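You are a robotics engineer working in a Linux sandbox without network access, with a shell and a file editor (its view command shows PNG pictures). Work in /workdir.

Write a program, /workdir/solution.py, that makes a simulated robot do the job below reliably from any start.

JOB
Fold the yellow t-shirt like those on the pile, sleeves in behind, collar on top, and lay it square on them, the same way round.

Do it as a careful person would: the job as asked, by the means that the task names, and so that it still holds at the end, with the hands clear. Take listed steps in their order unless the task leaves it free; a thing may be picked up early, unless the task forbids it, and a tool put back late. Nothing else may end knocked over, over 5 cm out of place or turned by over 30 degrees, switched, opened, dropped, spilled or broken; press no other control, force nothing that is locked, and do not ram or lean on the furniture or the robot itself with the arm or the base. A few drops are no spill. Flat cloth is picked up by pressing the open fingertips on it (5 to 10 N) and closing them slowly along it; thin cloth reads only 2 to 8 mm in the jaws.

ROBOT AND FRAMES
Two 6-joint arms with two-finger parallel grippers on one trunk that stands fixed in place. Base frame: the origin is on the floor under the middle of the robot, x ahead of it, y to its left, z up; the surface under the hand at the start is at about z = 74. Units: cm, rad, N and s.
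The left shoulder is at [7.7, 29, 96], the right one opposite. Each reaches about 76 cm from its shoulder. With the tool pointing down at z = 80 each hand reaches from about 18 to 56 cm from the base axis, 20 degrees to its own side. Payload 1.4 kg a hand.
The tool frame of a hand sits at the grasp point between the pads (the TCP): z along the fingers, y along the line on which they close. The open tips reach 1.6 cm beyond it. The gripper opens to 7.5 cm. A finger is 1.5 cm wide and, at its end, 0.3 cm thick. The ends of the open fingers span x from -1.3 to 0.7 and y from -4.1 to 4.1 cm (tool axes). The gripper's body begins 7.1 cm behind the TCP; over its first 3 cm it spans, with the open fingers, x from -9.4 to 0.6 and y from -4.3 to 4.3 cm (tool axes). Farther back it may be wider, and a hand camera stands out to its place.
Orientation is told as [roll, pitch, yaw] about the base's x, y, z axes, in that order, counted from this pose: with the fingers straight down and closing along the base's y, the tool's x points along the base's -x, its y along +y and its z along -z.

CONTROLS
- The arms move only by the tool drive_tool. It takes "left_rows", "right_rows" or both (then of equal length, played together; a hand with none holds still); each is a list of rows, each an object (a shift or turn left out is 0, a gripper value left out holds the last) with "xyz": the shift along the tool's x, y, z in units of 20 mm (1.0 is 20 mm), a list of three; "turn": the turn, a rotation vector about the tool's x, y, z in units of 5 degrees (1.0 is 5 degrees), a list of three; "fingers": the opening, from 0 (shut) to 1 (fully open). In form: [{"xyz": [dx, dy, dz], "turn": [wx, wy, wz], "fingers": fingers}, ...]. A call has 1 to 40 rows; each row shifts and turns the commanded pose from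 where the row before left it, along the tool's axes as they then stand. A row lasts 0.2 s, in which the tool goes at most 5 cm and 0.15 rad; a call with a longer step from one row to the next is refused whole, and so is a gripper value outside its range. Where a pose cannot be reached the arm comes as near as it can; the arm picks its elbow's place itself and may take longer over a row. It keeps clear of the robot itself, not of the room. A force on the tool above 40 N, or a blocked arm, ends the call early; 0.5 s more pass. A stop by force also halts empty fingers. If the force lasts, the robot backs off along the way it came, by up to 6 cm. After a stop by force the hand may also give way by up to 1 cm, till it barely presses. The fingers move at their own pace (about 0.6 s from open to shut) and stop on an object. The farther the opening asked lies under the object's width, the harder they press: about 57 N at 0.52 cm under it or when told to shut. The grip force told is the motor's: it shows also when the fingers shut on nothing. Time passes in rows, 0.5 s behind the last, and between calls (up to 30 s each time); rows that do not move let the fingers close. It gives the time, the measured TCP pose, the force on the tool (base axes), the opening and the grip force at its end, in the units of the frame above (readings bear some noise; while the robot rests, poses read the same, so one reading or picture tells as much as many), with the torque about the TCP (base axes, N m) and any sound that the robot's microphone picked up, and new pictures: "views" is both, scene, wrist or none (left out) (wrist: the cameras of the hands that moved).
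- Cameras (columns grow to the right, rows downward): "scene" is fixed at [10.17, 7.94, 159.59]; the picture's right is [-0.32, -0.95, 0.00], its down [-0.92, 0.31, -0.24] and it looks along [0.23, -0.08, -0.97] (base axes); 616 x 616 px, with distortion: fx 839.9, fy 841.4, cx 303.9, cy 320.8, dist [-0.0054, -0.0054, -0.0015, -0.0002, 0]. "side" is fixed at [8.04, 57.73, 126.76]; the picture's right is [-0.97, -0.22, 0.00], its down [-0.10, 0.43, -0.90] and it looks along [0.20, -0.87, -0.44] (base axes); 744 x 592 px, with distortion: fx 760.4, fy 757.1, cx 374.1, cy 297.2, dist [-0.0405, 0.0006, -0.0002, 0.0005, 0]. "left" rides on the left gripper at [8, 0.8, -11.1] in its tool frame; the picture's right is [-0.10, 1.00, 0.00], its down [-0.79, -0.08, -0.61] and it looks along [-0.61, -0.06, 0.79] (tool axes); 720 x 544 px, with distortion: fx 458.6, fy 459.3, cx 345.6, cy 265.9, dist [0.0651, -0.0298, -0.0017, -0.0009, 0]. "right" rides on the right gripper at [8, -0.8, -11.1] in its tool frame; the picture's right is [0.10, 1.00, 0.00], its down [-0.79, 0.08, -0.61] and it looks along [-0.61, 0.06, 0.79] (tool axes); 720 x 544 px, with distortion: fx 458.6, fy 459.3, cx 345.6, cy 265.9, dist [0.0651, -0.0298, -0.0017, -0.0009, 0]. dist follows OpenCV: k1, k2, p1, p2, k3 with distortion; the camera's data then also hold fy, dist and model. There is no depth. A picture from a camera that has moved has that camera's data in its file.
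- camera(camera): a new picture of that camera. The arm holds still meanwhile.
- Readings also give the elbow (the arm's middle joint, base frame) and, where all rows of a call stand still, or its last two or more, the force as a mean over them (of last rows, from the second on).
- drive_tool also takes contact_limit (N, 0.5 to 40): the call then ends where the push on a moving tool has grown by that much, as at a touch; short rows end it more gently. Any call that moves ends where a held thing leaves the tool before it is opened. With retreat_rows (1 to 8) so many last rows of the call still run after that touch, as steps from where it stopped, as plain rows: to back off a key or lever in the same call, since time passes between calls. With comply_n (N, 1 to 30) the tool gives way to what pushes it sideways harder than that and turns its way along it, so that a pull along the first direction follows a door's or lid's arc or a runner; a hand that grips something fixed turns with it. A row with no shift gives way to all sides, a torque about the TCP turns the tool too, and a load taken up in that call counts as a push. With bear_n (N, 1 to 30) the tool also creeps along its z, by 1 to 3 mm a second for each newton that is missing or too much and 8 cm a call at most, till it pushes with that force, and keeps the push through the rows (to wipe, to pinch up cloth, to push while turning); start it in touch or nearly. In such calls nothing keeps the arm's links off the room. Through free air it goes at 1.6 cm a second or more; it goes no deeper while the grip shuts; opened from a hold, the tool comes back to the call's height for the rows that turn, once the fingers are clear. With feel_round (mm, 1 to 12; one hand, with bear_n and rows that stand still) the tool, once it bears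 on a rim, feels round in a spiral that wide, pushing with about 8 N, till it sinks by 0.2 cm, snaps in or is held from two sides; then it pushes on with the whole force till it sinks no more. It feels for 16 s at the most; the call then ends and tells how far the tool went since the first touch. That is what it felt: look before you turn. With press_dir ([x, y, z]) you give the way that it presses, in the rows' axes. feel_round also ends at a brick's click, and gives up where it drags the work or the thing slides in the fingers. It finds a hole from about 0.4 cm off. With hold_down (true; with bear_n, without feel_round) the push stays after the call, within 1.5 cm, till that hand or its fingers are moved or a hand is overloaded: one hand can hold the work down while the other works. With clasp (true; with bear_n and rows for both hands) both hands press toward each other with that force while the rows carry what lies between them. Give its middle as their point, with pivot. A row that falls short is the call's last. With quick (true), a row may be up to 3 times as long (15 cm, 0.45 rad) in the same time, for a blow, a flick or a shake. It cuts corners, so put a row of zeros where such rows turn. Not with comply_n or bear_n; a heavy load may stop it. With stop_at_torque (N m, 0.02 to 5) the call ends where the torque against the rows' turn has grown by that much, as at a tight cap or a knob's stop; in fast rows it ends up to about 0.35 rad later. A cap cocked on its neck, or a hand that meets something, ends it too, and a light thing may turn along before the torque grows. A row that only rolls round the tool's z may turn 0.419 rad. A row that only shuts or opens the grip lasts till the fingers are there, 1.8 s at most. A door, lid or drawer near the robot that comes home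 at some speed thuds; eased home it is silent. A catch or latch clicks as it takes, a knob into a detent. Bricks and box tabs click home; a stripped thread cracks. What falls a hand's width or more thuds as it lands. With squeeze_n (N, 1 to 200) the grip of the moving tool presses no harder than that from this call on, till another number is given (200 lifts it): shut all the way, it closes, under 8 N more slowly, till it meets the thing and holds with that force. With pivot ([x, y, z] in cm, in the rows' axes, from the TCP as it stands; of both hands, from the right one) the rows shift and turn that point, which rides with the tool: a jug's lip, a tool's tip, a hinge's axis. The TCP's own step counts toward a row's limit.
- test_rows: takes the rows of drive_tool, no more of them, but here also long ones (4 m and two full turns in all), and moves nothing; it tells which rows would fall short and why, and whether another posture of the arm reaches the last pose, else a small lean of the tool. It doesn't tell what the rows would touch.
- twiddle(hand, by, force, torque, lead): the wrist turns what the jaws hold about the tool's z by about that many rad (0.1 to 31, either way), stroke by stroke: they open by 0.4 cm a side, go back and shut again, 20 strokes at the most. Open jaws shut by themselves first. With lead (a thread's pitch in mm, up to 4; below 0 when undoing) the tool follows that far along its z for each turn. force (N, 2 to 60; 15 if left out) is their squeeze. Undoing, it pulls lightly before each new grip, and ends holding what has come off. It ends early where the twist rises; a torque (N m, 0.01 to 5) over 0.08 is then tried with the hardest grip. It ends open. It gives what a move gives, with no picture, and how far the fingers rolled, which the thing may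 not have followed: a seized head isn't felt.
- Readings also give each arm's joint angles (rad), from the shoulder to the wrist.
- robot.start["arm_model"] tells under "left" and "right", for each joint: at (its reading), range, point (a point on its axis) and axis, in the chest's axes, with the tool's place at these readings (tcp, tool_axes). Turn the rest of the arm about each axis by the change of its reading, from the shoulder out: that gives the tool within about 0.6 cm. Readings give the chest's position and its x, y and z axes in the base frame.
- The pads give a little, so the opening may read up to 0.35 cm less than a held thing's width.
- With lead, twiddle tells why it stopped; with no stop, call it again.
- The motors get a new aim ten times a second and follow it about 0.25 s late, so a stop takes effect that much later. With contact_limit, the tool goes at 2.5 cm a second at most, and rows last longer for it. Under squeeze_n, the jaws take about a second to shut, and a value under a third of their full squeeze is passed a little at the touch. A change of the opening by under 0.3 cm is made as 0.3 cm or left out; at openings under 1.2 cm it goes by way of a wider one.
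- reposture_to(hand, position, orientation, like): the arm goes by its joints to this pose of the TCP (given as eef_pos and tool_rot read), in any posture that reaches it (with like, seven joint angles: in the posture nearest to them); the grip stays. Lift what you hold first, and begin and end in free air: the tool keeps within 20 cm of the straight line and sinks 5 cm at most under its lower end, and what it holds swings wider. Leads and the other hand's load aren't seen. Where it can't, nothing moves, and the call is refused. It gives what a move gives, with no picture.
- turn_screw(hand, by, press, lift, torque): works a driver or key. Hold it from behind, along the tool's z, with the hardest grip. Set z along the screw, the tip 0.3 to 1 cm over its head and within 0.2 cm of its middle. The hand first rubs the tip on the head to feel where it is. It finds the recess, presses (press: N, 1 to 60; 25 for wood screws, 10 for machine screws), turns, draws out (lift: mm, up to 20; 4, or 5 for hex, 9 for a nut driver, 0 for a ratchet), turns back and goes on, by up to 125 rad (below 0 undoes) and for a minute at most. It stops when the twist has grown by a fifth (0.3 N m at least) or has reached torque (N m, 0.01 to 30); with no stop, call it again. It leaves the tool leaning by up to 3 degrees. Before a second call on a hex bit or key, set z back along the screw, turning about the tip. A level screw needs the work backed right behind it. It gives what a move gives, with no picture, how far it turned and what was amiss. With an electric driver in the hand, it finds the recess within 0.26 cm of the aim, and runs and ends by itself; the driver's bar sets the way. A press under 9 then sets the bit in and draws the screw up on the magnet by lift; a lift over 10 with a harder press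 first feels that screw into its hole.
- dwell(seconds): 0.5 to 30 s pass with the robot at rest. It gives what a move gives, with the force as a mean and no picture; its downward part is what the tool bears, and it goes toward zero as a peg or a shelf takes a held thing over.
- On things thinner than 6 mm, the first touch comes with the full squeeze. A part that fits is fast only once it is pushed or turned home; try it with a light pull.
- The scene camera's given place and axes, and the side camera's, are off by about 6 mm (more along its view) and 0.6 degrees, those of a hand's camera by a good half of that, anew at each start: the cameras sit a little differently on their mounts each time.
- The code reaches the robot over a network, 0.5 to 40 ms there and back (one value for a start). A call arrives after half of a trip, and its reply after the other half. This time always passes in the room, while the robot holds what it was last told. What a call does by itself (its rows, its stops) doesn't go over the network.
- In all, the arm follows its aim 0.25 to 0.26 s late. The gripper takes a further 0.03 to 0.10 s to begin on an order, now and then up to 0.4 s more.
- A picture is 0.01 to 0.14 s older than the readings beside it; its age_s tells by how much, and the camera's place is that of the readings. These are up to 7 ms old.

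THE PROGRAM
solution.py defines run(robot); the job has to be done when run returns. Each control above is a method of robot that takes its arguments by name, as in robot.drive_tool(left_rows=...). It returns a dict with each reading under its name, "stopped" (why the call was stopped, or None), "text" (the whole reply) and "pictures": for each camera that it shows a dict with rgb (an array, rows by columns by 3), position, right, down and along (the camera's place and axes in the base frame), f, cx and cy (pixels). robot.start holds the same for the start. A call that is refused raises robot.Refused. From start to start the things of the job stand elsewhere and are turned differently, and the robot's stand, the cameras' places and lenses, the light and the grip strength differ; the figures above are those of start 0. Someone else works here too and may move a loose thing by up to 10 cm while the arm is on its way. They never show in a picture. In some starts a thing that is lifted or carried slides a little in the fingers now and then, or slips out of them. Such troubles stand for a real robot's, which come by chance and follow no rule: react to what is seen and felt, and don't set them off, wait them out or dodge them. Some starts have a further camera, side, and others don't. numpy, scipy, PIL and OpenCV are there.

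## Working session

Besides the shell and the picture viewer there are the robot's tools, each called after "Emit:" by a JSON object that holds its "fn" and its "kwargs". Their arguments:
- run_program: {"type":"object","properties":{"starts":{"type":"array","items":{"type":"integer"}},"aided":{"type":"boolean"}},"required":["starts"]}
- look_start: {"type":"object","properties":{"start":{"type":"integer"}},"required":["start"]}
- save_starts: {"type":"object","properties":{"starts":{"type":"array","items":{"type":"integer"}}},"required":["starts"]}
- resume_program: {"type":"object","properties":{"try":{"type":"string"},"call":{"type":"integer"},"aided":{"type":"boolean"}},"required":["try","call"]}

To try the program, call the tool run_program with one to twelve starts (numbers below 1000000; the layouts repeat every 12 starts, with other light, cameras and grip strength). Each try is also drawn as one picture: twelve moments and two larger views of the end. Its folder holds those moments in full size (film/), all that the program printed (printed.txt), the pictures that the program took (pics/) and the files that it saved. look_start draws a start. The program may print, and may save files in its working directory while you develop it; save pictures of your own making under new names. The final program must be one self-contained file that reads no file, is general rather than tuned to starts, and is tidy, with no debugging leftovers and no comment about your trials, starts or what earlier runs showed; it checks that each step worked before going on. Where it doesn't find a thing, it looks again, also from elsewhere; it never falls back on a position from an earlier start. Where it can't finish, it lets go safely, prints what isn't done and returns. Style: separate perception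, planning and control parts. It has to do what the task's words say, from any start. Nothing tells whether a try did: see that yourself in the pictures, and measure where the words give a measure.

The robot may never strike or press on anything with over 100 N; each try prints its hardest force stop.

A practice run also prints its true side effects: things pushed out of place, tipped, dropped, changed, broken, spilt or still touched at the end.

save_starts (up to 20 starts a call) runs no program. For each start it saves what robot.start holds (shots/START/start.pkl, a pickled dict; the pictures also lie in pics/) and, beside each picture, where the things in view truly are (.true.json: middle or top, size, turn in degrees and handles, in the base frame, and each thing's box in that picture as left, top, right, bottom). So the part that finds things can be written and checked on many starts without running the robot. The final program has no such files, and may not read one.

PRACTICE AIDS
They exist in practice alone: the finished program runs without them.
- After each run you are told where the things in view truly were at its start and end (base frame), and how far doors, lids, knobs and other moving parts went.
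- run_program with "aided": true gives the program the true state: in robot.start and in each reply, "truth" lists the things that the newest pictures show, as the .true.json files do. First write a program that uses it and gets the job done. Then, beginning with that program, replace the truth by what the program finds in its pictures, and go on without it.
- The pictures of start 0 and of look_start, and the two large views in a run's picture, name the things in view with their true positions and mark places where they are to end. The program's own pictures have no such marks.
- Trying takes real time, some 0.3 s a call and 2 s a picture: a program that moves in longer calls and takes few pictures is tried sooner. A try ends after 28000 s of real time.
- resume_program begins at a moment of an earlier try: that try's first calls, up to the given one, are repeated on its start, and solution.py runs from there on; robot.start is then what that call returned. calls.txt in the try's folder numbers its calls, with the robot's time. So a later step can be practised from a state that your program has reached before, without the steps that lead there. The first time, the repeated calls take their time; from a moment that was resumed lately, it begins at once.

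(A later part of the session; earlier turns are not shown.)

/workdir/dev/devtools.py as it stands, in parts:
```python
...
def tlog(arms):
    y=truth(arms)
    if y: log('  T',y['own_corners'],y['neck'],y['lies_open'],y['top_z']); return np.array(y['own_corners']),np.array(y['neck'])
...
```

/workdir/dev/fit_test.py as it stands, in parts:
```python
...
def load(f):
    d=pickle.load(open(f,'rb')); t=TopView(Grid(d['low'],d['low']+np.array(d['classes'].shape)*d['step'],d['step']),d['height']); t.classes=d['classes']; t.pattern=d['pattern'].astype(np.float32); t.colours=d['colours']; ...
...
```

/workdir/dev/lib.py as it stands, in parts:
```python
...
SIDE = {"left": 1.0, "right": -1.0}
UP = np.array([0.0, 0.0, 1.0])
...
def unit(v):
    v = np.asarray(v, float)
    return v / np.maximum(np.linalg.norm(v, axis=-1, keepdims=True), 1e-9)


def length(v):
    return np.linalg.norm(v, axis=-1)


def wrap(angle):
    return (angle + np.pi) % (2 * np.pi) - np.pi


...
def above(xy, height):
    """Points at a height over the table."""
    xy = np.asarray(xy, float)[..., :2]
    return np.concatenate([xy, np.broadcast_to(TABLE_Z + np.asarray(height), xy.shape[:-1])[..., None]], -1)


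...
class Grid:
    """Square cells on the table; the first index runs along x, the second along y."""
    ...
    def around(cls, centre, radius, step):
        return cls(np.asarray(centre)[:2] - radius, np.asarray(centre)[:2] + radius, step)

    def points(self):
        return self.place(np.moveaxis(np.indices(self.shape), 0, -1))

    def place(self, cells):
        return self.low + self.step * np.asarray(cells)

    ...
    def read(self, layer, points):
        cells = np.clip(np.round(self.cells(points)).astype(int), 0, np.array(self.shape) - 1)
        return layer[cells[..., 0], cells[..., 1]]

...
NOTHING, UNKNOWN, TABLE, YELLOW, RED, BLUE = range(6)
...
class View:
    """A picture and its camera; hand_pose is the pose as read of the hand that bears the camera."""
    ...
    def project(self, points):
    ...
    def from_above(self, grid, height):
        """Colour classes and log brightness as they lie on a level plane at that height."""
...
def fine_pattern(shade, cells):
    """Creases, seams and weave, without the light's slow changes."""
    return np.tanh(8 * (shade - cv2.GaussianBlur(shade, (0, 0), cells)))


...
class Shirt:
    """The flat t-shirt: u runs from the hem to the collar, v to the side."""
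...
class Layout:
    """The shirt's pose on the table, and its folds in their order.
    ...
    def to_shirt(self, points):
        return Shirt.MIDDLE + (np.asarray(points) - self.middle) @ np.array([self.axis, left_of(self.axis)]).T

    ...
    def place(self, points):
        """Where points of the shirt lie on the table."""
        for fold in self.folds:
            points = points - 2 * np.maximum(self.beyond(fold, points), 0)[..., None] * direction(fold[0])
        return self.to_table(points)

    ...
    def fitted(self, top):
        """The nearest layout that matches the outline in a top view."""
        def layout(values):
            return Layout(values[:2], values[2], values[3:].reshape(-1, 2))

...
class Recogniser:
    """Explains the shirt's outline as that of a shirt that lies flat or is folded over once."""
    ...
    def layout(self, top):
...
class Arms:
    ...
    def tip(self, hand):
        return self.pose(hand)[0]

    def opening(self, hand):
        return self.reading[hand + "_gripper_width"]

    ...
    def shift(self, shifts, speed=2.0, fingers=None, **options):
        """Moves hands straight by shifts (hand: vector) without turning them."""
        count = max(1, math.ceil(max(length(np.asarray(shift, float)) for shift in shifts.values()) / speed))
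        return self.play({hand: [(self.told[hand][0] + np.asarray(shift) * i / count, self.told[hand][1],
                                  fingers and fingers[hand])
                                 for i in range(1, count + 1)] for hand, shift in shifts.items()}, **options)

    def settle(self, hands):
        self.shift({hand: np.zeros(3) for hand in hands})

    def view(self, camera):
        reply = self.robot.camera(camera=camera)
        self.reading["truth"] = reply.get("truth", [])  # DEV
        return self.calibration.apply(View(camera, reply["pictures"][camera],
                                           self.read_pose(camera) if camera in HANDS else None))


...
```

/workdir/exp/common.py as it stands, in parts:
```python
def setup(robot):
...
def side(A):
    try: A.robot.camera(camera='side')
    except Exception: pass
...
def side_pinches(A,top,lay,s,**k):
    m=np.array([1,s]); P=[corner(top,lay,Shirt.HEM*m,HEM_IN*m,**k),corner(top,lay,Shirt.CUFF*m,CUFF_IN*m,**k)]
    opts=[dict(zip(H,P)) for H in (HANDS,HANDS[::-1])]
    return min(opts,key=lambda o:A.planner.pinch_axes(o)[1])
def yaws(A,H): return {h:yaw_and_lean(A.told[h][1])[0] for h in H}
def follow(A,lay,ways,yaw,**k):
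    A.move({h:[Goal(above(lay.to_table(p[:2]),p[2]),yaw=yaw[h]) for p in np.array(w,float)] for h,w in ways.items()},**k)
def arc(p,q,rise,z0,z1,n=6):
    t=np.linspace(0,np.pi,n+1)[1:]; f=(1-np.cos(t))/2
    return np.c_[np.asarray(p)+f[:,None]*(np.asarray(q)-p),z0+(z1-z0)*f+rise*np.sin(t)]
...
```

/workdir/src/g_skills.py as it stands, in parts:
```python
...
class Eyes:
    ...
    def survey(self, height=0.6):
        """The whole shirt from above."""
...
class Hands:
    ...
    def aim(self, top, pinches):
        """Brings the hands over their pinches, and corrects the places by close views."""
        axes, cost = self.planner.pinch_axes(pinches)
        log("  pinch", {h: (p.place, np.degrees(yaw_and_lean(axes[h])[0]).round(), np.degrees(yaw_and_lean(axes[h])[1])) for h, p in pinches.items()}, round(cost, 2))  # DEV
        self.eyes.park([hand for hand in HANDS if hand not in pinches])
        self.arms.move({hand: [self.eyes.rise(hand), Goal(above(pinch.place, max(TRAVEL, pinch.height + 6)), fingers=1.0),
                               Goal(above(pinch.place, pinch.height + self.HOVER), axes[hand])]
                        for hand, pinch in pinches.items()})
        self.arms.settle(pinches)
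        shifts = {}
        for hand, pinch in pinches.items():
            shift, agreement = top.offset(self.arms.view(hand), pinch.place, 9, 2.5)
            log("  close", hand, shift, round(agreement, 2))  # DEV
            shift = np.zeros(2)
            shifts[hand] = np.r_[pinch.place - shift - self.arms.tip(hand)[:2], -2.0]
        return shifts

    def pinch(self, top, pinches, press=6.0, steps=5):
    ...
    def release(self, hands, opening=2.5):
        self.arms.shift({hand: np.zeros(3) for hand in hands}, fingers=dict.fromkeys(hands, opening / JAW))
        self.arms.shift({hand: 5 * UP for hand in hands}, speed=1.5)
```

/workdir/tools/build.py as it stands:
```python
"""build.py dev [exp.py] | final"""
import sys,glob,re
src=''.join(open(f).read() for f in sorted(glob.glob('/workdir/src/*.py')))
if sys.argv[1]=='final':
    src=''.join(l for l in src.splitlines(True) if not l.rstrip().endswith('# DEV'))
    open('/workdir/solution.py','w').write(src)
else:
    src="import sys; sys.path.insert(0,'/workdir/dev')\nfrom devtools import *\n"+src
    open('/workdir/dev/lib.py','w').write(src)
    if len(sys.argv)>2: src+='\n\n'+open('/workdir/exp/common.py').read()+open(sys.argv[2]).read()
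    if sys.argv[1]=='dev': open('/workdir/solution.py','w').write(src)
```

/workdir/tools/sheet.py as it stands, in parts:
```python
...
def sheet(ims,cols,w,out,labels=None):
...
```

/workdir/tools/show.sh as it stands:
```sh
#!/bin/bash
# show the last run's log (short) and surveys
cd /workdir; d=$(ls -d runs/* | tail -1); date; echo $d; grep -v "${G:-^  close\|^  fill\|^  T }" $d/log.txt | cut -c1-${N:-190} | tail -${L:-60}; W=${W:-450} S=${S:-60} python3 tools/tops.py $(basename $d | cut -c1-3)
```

View /workdir/v/a.jpg

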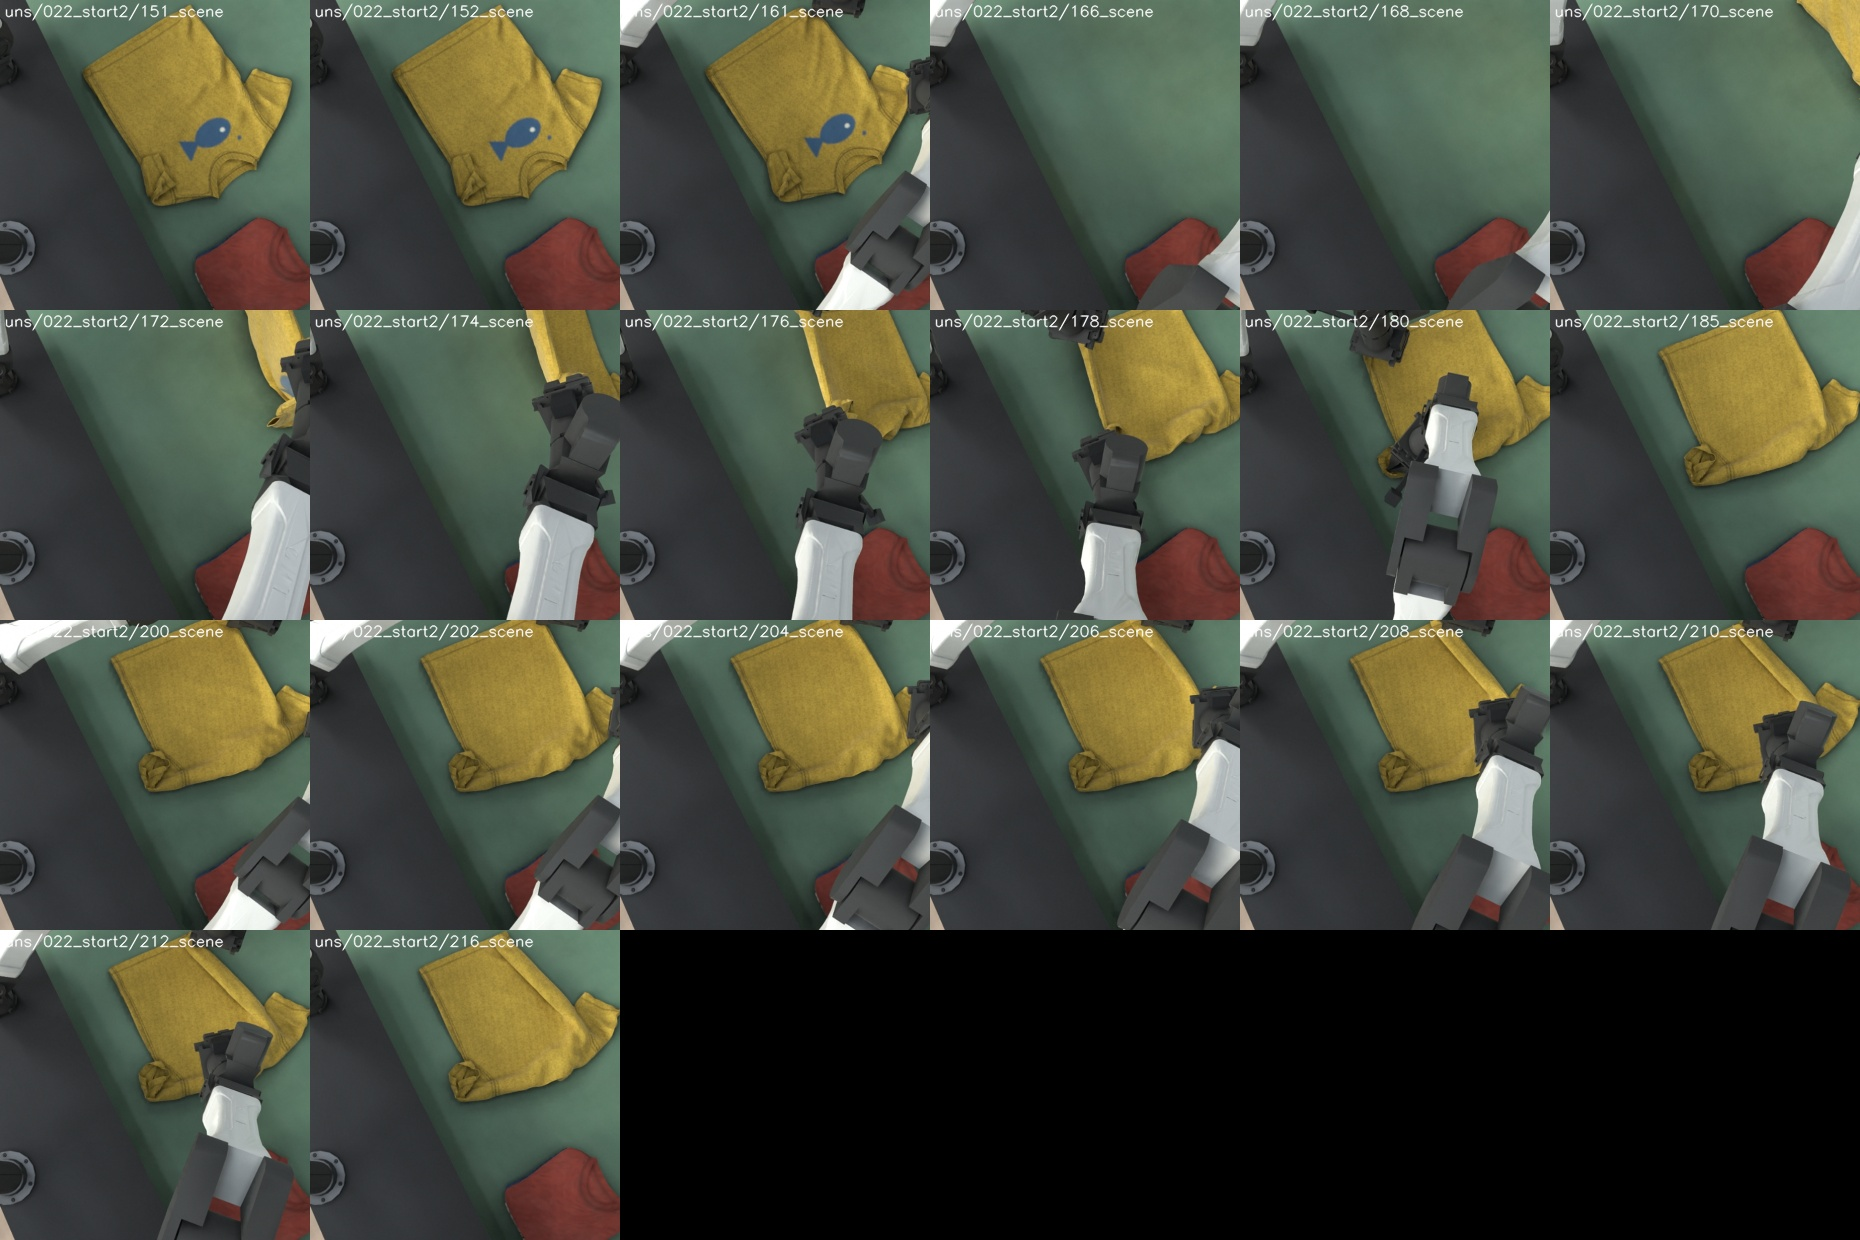

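```bash
cd /workdir; python3 - <<'E'
p='/workdir/src/g_skills.py'; s=open(p).read()
s=s.replace('''            shift = np.zeros(2)
''','''            shift = shift * (0.6 if agreement > 0.3 and axes[hand][2, 2] < -0.9 else 0.0)
''')
open(p,'w').write(s)
E
cat > exp/e3.py <<'E'
def grip(A,Hd,top,lay,s,**k):
    for inset,op in ((1.6,4),(2.2,5)):
        pin=side_pinches(A,top,lay,s,inset=inset,opening=op); Hd.pinch(top,pin)
        if min(A.opening(h) for h in pin)>0.05: return pin
        Hd.release(pin); top=Hd.eyes.survey(); lay=lay.fitted(top)
def side_lay(A,Hd,top,lay,x0,yc,W=8.8,fold=True,extra=8,gap=28.3):
    s=max((1,-1),key=lambda s:lay.place(Shirt.CUFF*[1,s])[0]); pin=grip(A,Hd,top,lay,s); hem,cuff=pin
    yaw=yaws(A,pin)
    turn=np.pi/2*SIDE[cuff]; new=Layout(np.array([x0+13,yc]),turn,np.zeros((0,2))); s=SIDE[cuff]
    P={hem:np.array([1.1,13.0*s]),cuff:np.array([1.1+gap,13*s])}
    tw=wrap(turn-lay.turn); yaw={h:y+tw for h,y in yaw.items()}
    A.shift({h:4*UP for h in pin})
    far=-s*(23+extra)
    follow(A,new,{h:[(p[0],far*0.85,42),(p[0],far,41)] for h,p in P.items()},yaw,speed=3); A.settle(pin); A.view('scene'); tlog(A)
    follow(A,new,{h:[(p[0],far,36),(p[0],p[1]-4*s,3.5),(p[0],p[1],2.5)] for h,p in P.items()},yaw,speed=3); A.view('scene'); tlog(A)
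    if fold:
        follow(A,new,{hem:arc(P[hem],(1.1,(2*W-12.5)*s),1.5,2.5,1.8),cuff:arc(P[cuff],(26.3,(2*W-20.4)*s),5,2.5,2.0)},yaw,speed=2.5)
    Hd.release(pin)
def far_fold(A,Hd,top,lay,W=8.8):
    s=max((1,-1),key=lambda s:lay.place(Shirt.CUFF*[1,s])[0]); pin=grip(A,Hd,top,lay,s); hem,cuff=pin
    yaw=yaws(A,pin); P={h:lay.to_shirt(p.place) for h,p in pin.items()}; log(P)
    follow(A,lay,{hem:arc(P[hem],(1.1,(2*W-12.5)*s),2.5,1,1.8),cuff:arc(P[cuff],(26.3,(2*W-20.4)*s),7,1,3.0)},yaw,speed=2.5); Hd.release(pin)
def main(robot):
    A,E,Hd,room=setup(robot); R=Recogniser()
    top=E.survey(); lay=R.layout(top); log(lay)
    side_lay(A,Hd,top,lay,24,12)
    top=E.survey(); lay=R.layout(top); log(lay)
    far_fold(A,Hd,top,lay)
    top=E.survey(); side(A)
E
python3 tools/build.py dev exp/e3.py
```

```text
(no output)
```

Emit:
{"fn": "resume_program", "kwargs": {"try": "019_start2", "call": 120, "aided": true}}

```text
start 2: the program ran to its end; ended at 293 s after 23 calls; force stops 0; side effects: none; picture: runs/023_start2/film.png
truly, at the start (base frame, cm): yellow t-shirt middle [36.7, 1.5, 76.2], its own corners (two of the hem, then the upper outer ends) [[32.2, -4.2, 75.7], [31.8, -1.0, 74.1], [37.6, -1.3, 74.1], [29.4, 10.5, 74.1]], the middle of its top edge [39.8, 3.7, 74.4], 23% lying open; folded red t-shirt middle [31.5, -24.2, 79.1], turned -86.0 degrees; folded white t-shirt middle [31.4, -24.6, 77.0], turned -85.0 degrees; folded blue t-shirt middle [32.0, -24.2, 75.0], turned -88.0 degrees
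truly, at the end (base frame, cm): yellow t-shirt middle [41.2, 14.7, 74.8], its own corners (two of the hem, then the upper outer ends) [[33.0, 30.6, 74.8], [41.3, 30.5, 74.2], [61.1, 12.8, 74.1], [40.8, 4.1, 74.5]], the middle of its top edge [43.8, -2.1, 74.3], 69% lying open
EXC
```

```bash
cd /workdir; G=xxx L=90 tools/show.sh | sed 's/ F\[[^]]*\]//g'
```

```text
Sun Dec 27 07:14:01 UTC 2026
runs/023_start2
resumed /workdir/runs/019_start2/cmd.jsonl
  T [[46.9, 31.2, 74.2], [21.9, 27.5, 75.2], [25.0, -1.1, 75.1], [57.7, 5.0, 74.4]] [37.3, -6.6, 74.2] 0.9 77.2
  SURVEY 1 area 1131 t 242.7
Layout(middle=array([35.4, 11.8]), turn=4.813192517731773, folds=array([[ 4.7, 14.8]]), misfit=0.34140602097013684)
  pinch {'left': (array([46.6, 31.1]), -38.0, array([0., 0.])), 'right': (array([57. ,  6.8]), 76.0, array([10.3, 40.7]))} 0.67
t=249.6 (7s) l:[46.2 31.1 78.4] e[-0.4 -0. -0.4] 1.2d w7.5 r:[56.8 6.5 78.6] e[-0.2 -0.3 -0.2] 1.3d w7.5  
t=250.3 (1s) l:[46.4 31.1 78.4] e[-0.2 0. -0.4] 0.8d w7.5 r:[56.3 6.7 78.4] e[-0.6 -0.1 -0.4] 0.7d w7.5  
  close left [ 0.9 -0.4] 0.72
  close right [ 1.8 -1.9] 0.16
t=252.1 (4s) l:[46.1 31.2 76.6] e[-0.1 -0.1 -0.2] 0.8d w4.0 r:[56.9 6.9 76.4] e[-0.6 -0. -0.3] 1.0d w4.0  
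t=257.2 (17s) l:[45.9 31.1 74.5] e[-0.4 -0.2 0. ] 1.2d w0.31  
t=261.4 (18s) r:[57.  7.7 75. ] e[-0.5 0.8 -0. ] 2.6d w0.15  
t=262.3 (4s) l:[46.5 31.2 77.8] e[ 0.2 -0.2 -0.7] 0.8d w0.31 r:[57.1 7.4 77.7] e[-0.2 0.2 -0.6] 1.7d w0.15  
t=266.4 (19s) l:[ 67.4 30. 113.8] e[-0.3 0. -0.6] 2.0d w0.31 r:[ 67.8  1.4 113.3] e[-0.1 -0.1 -0.7] 2.0d w0.15  
t=267.1 (2s) l:[ 67.8 30.1 114.4] e[0.1 0.1 0. ] 1.1d w0.31 r:[ 68.  1.5 114. ] e[ 0.2 0. -0. ] 0.9d w0.15  
  T [[68.6, 28.6, 112.6], [66.3, 30.1, 88.3], [64.7, 12.0, 75.4], [68.9, -1.2, 114.4]] [66.0, -2.5, 92.5] 0.17 115.8
t=272.5 (25s) l:[24.7 30.1 76.1] e[ 0.6 0.1 -0.3] 0.2d w0.31 r:[24.6 1.9 76.3] e[ 0.6 0.3 -0.2] 1.1d w0.15  
  T [[24.7, 30.5, 75.8], [41.4, 30.5, 74.2], [61.1, 12.8, 74.1], [25.9, 1.0, 75.7]] [43.7, -2.0, 74.5] 0.84 77.4
t=275.6 (14s) l:[32.7 29.9 75.6] e[ 0.7 0. -0.2] 1.2d w0.31 r:[40.3 4.9 76.3] e[0.5 0.2 0.3] 0.6d w0.15  
t=276.5 (4s) l:[32.7 29.9 75.6] e[ 0.7 -0. -0.1] 1.2d w2.51 r:[40.4 5. 76.2] e[0.6 0.3 0.2] 0.7d w2.45  
t=277.9 (4s) l:[32.9 29.9 80.4] e[ 0.6 -0. -0.3] 1.6d w2.51 r:[40.7 5.2 80.7] e[ 0.6 0.3 -0.2] 1.3d w2.45  
t=282.7 (3s) l:[28.3 44.1 99.8] e[ 0.3 0.1 -0.2] 1.2d w7.5 r:[ 28.1 -44.1 99.5] e[ 0.1 -0.1 -0.5] 1.1d w7.5  
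t=285.3 (3s) l:[42.5 35.2 91.3] e[0.6 0.2 0. ] 2.0d w7.5  
t=286.0 (0s) l:[42.2 35.1 91.4] e[0.3 0.1 0.1] 1.0d w7.5  
  fill [44.4 35.3] [ 1.5 -0.3] 0.71
  T [[33.0, 30.6, 74.8], [41.3, 30.5, 74.2], [61.1, 12.8, 74.1], [40.8, 4.1, 74.5]] [43.8, -2.1, 74.3] 0.69 77.4
  SURVEY 2 area 870 t 286.0
Layout(middle=array([38.6, 15.1]), turn=5.001087467499844, folds=array([[4.6, 8. ]]), misfit=0.5516559952308409)
  pinch {'left': (array([43.8, 34.7]), -23.0, array([0., 0.])), 'right': (array([60.4, 14. ]), 39.0, array([37.3, 30.2]))} 7.23
  violation 1.17
t=293.4 (8s) l:[43.3 34.7 78.7] e[0. 0. 0.] 0.0d w7.5 r:[61. 13.9 79.9] e[0. 0. 0.] 0.0d w7.5  {'right hand out of reach, appro': 'row 24 (row 24: the arm is str
 File "solution.py", line 1033, in aim
    self.arms.move({hand: [self.eyes.rise(hand), Goal(above(pinch.place, max(TRAVEL, pinch.height + 6)), fingers=1.0),
    ~~~~~~~~~~~~~~^^^^^^^^^^^^^^^^^^^^^^^^^^^^^^^^^^^^^^^^^^^^^^^^^^^^^^^^^^^^^^^^^^^^^^^^^^^^^^^^^^^^^^^^^^^^^^^^^^^^
                           Goal(above(pinch.place, pinch.height + self.HOVER), axes[hand])]
                           ^^^^^^^^^^^^^^^^^^^^^^^^^^^^^^^^^^^^^^^^^^^^^^^^^^^^^^^^^^^^^^^^
                    for hand, pinch in pinches.items()})
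                    ^^^^^^^^^^^^^^^^^^^^^^^^^^^^^^^^^^^^
  File "solution.py", line 923, in move
    return self.play(tracks, **options)
           ~~~~~~~~~^^^^^^^^^^^^^^^^^^^
  File "solution.py", line 890, in play
    raise Trouble("a move ended early: " + str(stopped))
<run_path>.Trouble: a move ended early: row 24 (row 24: the arm is stretched; short by 1.0 cm and 0.07 rad)
```

View /workdir/v/a.jpg

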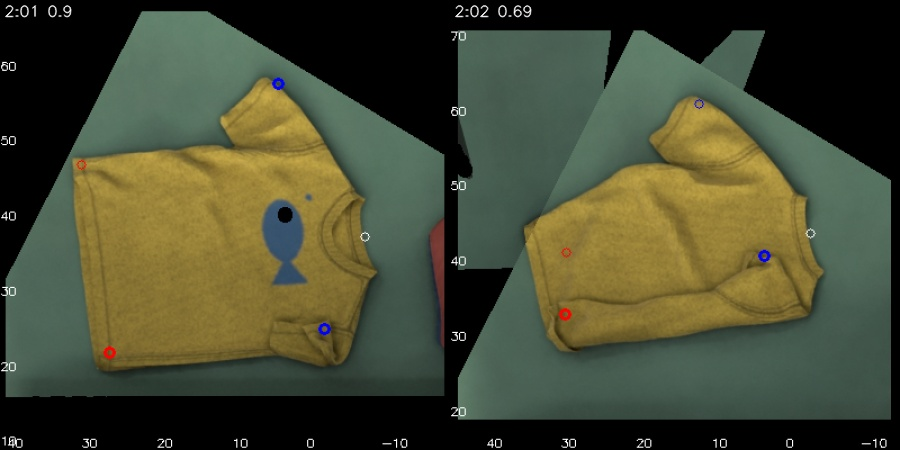

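```bash
cd /workdir; cat >> exp/common.py <<'E'
def stretch(A,maxgap,step=1.0,lag=1.5):
    while True:
        a,b=A.told['left'][0],A.told['right'][0]; u=unit(a-b); g=length(A.tip('left')-A.tip('right'))
        log('  gap',round(length(a-b),1),round(g,1))
        if length(a-b)-g>lag or length(a-b)>maxgap: return length(a-b)
        A.shift({'left':u*step,'right':-u*step})
E
python3 - <<'E'
s=open('/workdir/exp/e3.py').read()
s=s.replace("""A.settle(pin); A.view('scene'); tlog(A)
""","""g=stretch(A,36); A.view('scene'); tlog(A)
    P[hem][0]-=(g-gap)/2; P[cuff][0]+=(g-gap)/2
""").replace("arc(P[hem],(1.1,(2*W-12.5)*s),1.5","arc(P[hem],(P[hem][0]+0.7,(2*W-12.5)*s),1.5").replace("arc(P[cuff],(26.3,(2*W-20.4)*s),5","arc(P[cuff],(P[hem][0]+25.9,(2*W-20.4)*s),5").replace("side_lay(A,Hd,top,lay,24,12)","side_lay(A,Hd,top,lay,24,10.5)")
open('/workdir/exp/e3.py','w').write(s)
E
python3 tools/build.py dev exp/e3.py
```

```text
(no output)
```

Emit:
{"fn": "resume_program", "kwargs": {"try": "019_start2", "call": 120, "aided": true}}

```text
start 2: the program ran to its end; ended at 319 s after 38 calls; force stops 0; side effects: none; picture: runs/024_start2/film.png
truly, at the start (base frame, cm): yellow t-shirt middle [36.7, 1.5, 76.2], its own corners (two of the hem, then the upper outer ends) [[32.2, -4.2, 75.7], [31.8, -1.0, 74.1], [37.6, -1.3, 74.1], [29.4, 10.5, 74.1]], the middle of its top edge [39.8, 3.7, 74.4], 23% lying open; folded red t-shirt middle [31.5, -24.2, 79.1], turned -86.0 degrees; folded white t-shirt middle [31.4, -24.6, 77.0], turned -85.0 degrees; folded blue t-shirt middle [32.0, -24.2, 75.0], turned -88.0 degrees
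truly, at the end (base frame, cm): yellow t-shirt middle [36.9, 13.5, 75.1], its own corners (two of the hem, then the upper outer ends) [[35.2, 33.0, 74.8], [42.2, 31.1, 75.2], [34.5, 7.1, 76.3], [39.8, 6.4, 75.8]], the middle of its top edge [39.2, -4.2, 74.2], 43% lying open; folded red t-shirt middle [31.5, -24.2, 79.1], turned -86.0 degrees; folded white t-shirt middle [31.4, -24.6, 77.0], turned -85.0 degrees; folded blue t-shirt middle [32.0, -24.2, 75.0], turned -88.0 degrees; twine spool middle [35.8, -79.5, 77.7], turned -90.0 degrees; clothes basket middle [63.8, -46.5, 78.2], turned -90.0 degrees
```

```bash
cd /workdir; G=xxx L=90 tools/show.sh | tail -n +12
```

```text
t=251.9 (5s) l:[46.2 31.3 76.6] e[-0.1 -0.1 -0.2] 0.7d F[-1. 0. 1.] w4.0 r:[56.6 6.8 76.2] e[-0.8 -0.1 -0.6] 1.4d F[-5. -3. 1.] w4.0  
t=257.1 (18s) l:[46. 31.2 74.4] e[-0.4 -0.2 0. ] 1.3d F[-1. -2. 9.] w0.25  
t=261.3 (18s) r:[57.1 7.9 75.1] e[-0.4 1.  0. ] 3.5d F[2. 1. 8.] w0.15  
t=262.2 (4s) l:[46.5 31.3 77.7] e[ 0.2 -0.1 -0.7] 0.9d F[-0. -2. -2.] w0.25 r:[56.8 7.2 77.6] e[-0.3 0.1 -0.6] 1.6d F[ 0. -1. -2.] w0.15  
t=266.6 (17s) l:[ 67.7 28.5 114.3] e[-0.2 0.1 -0.6] 2.0d F[ 1. -0. 2.] w0.25 r:[ 68.  0. 113.9] e[ 0. -0.1 -0.7] 2.0d F[-1. -0. 0.] w0.15  
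  gap 28.4 28.5
t=267.3 (2s) l:[ 67.8 29.5 114.2] e[-0.2 0.1 -0.7] 1.9d F[ 1. -1. 1.] w0.25 r:[ 68.3 -0.9 113.4] e[ 0.3 0. -1.2] 2.1d F[5. 4. 1.] w0.15  
  gap 30.4 30.4
t=268.0 (2s) l:[ 67.8 30.1 113.9] e[-0.1 -0.2 -0.7] 2.0d F[ 3. -4. 1.] w0.25 r:[ 68.1 -1.6 113.6] e[ 0.1 0.4 -1. ] 2.2d F[5. 4. 1.] w0.15  
  gap 32.2 31.7
t=268.7 (2s) l:[ 67.9 30.6 114. ] e[-0. -0.7 -0.6] 2.9d F[-2. -4. -3.] w0.25 r:[ 68.  -2.1 113.6] e[-0.  0.8 -1. ] 3.0d F[6. 6. 2.] w0.15  
  gap 34.2 32.8
t=269.4 (2s) l:[ 68.  31. 113.9] e[ 0. -1.3 -0.6] 3.7d F[ 3. -6. 2.] w0.25 r:[ 67.7 -2.7 113.8] e[-0.3 1.2 -0.8] 3.8d F[4. 6. 1.] w0.15  
  gap 36.2 33.8
  T [[68.3, 29.1, 112.1], [68.4, 27.2, 87.4], [65.6, 8.1, 77.7], [68.1, -5.2, 114.3]] [65.0, -2.1, 93.5] 0.16 116.1
t=275.3 (22s) l:[24.6 31.4 76.2] e[ 0.4 -0.6 -0.2] 2.0d F[-0. -6. 1.] w0.25 r:[24.4 -1.9 77.1] e[0.4 1.9 0.6] 4.8d F[ 2. 6. -0.] w0.15  
  T [[24.6, 31.4, 76.4], [48.2, 30.4, 74.2], [55.4, 8.0, 74.1], [25.3, -2.2, 76.9]] [39.1, -4.6, 75.0] 0.79 77.8
t=278.6 (13s) l:[32.1 32. 75.7] e[ 0.2 0.4 -0.1] 1.2d F[-2. -0. 2.] w0.25 r:[39.4 6.3 76.3] e[-0.4 -0.1 0.3] 1.4d F[-3. -3. 1.] w0.15  
t=279.5 (3s) l:[32.1 32. 75.7] e[ 0.2 0.3 -0.1] 1.0d F[ 0. -0. -1.] w2.45 r:[39.6 6.6 76.3] e[-0.2 0.1 0.3] 1.2d F[-4. -3. 1.] w2.45  
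t=280.8 (4s) l:[32.3 31.9 80.4] e[ 0.4 0.3 -0.4] 1.1d F[ 0. 0. -2.] w2.45 r:[39.9 6.7 80.8] e[ 0.1 0.2 -0.2] 1.1d F[ 1. 0. -2.] w2.45  
t=285.4 (4s) l:[28.5 44. 99.9] e[ 0.5 -0. -0.1] 1.6d F[-1. -0. -2.] w7.5 r:[ 28.6 -44.1 99.8] e[ 0.6 -0.1 -0.2] 0.6d F[-2. 1. -1.] w7.5  
t=288.1 (3s) l:[42.3 32.2 97.9] e[ 0.6 0.2 -0. ] 1.7d F[-2. -1. -2.] w7.5  
t=288.8 (0s) l:[42. 32.1 97.9] e[ 0.4 0.1 -0. ] 1.3d F[-4. -0. -2.] w7.5  
  fill [50.1 32.5] [ 1.1 -0.4] 0.6
  T [[34.0, 32.7, 74.8], [48.8, 30.5, 74.2], [55.3, 8.0, 74.1], [39.7, 5.9, 74.9]] [38.5, -3.9, 74.7] 0.66 77.9
  SURVEY 2 area 832 t 288.8
Layout(middle=array([35.9, 14.2]), turn=4.694253721457181, folds=array([[4.8, 6.6]]), misfit=0.5166992385830721)
  pinch {'left': (array([48.8, 30.9]), -39.0, array([0., 0.])), 'right': (array([56.2,  9.5]), 68.0, array([15.6, 39. ]))} 0.68
t=295.8 (6s) l:[48.9 31.3 78.9] e[0.1 0.4 0.1] 1.6d F[-1. 1. 1.] w7.5 r:[56.8 9.5 79.3] e[ 0.5 -0.  0.5] 1.1d F[-3. -1. 1.] w7.5  
t=296.5 (0s) l:[49. 31.3 78.9] e[0.2 0.4 0.1] 1.3d F[-0. -0. 2.] w7.5 r:[56.6 9.6 79.3] e[0.3 0. 0.4] 0.8d F[1. 0. 0.] w7.5  
  close left [ 0.9 -0.4] 0.55
  close right [ 1.2 -0.1] 0.07
t=298.0 (4s) l:[48.3 31.3 76.9] e[0.2 0.5 0.1] 1.3d F[0. 0. 1.] w4.0 r:[55.8 9.2 77. ] e[-0.1 -0.3 0.1] 0.5d F[-1. -1. 2.] w4.0  
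t=302.9 (15s) l:[48. 31.2 74.5] e[-0.1 0.4 0. ] 1.6d F[ 0. -1. 8.] w0.25  
t=307.5 (17s) r:[56.4 10.2 75.1] e[0.4 0.7 0. ] 2.9d F[-5. -3. 7.] w0.19  
{'left': array([ 2.1, 12.7]), 'right': array([23.3, 20.4])}
t=311.3 (19s) l:[41.4 32.4 75.5] e[ 0.1 0.3 -0.3] 1.3d F[-2. -1. 0.] w0.25 r:[32.7 6.9 76.3] e[-0.2 -0.1 -0.7] 1.4d F[1. 0. 1.] w0.19  
t=312.2 (4s) l:[41.5 32.3 75.5] e[ 0.2 0.3 -0.3] 1.1d F[-3. 0. 0.] w2.45 r:[32.7 6.9 76.2] e[-0.2 -0.1 -0.7] 1.2d F[-0. -1. 1.] w2.48  
t=313.6 (5s) l:[41.9 32.3 80.2] e[ 0.5 0.2 -0.5] 1.1d F[ 0. 0. -1.] w2.45 r:[32.9 7.1 80.8] e[ 0.  0.1 -0.7] 1.3d F[ 1. -0. -1.] w2.48  
t=318.1 (3s) l:[28.5 43.9 99.8] e[ 0.5 -0.1 -0.2] 1.3d F[ 1. -1. -2.] w7.47 r:[ 28.4 -44.3 99. ] e[ 0.2 -0.2 -0.6] 0.4d F[-2. 1. -1.] w7.5  
  T [[35.2, 33.0, 74.8], [42.2, 31.1, 75.2], [34.5, 7.1, 76.3], [39.8, 6.4, 75.8]] [39.2, -4.2, 74.2] 0.43 78.0
  SURVEY 3 area 530 t 318.1
```

View /workdir/v/a.jpg

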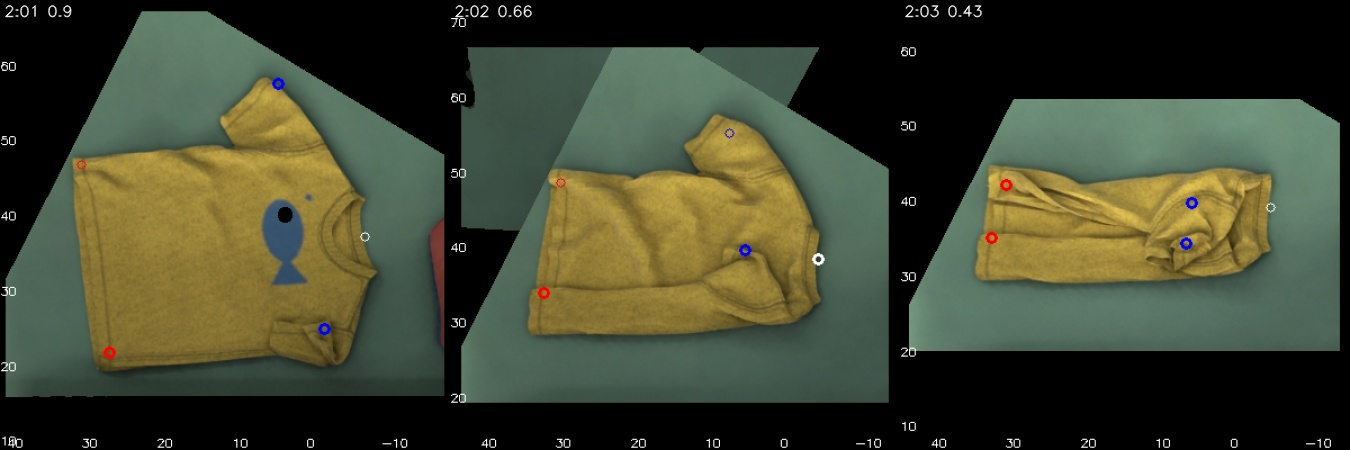

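```bash
cd /workdir; cat > /tmp/m.py <<'E'
import sys,pickle,json,glob; sys.path[:0]=['dev','tools']; from lib import *; from sheet import sheet
T=[];L=[]
def pic(f):
    d=json.load(open(f[:-3]+'json')); d['rgb']=cv2.imread(f)[...,::-1]; return d
print(open('runs/019_start2/pics/'+sorted(os.listdir('runs/019_start2/pics'))[0]).read()[:400])
for s in (0,1,2,3,7,8):
    tr=[t for t in pickle.load(open(f'runs/019_start{s}/top01.pkl','rb'))['truth']]
    c={0:(37.9,-35.3),1:(33.9,-22),2:(31.5,-24.2),3:(40.1,-31.5),7:(32.5,-25.4),8:(47.6,-25.7)}[s]; g=Grid.around(c,16,0.1); best=[]
    for f in sorted(glob.glob(f'runs/019_start{s}/pics/*.png'))[:22]:
        if 'side' in f: continue
        v=View('x',pic(f)); cl,sh=v.from_above(g,6.1); best.append(((cl==RED).sum(),f,cl,sh,v))
    for n,f,cl,sh,v in sorted(best,key=lambda b:-b[0])[:2]:
        im=cv2.remap(v.rgb,v.project(above(g.points(),6.1)).astype(np.float32),None,1)[::-1,::-1,::-1]
        T+=[im.copy(),np.dstack([(127+127*fine_pattern(sh,8))*(0.5+0.5*(cl==RED))]*3).astype(np.uint8)[::-1,::-1].copy()]; L+=[f[-20:],'']
sheet(T,8,230,'v/a.jpg',L)
E
python3 /tmp/m.py
```

```text
{"position": [18.35, 7.53, 108.34], "right": [0.1104, 0.9938, -0.012], "down": [0.7859, -0.08, 0.6132], "along": [0.6084, -0.0772, -0.7899], "f": 458.6, "cx": 345.6, "cy": 265.9, "fy": 459.3, "dist": [0.0651, -0.0298, -0.0017, -0.0009, 0], "model": "radial", "age_s": 0.034}
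```

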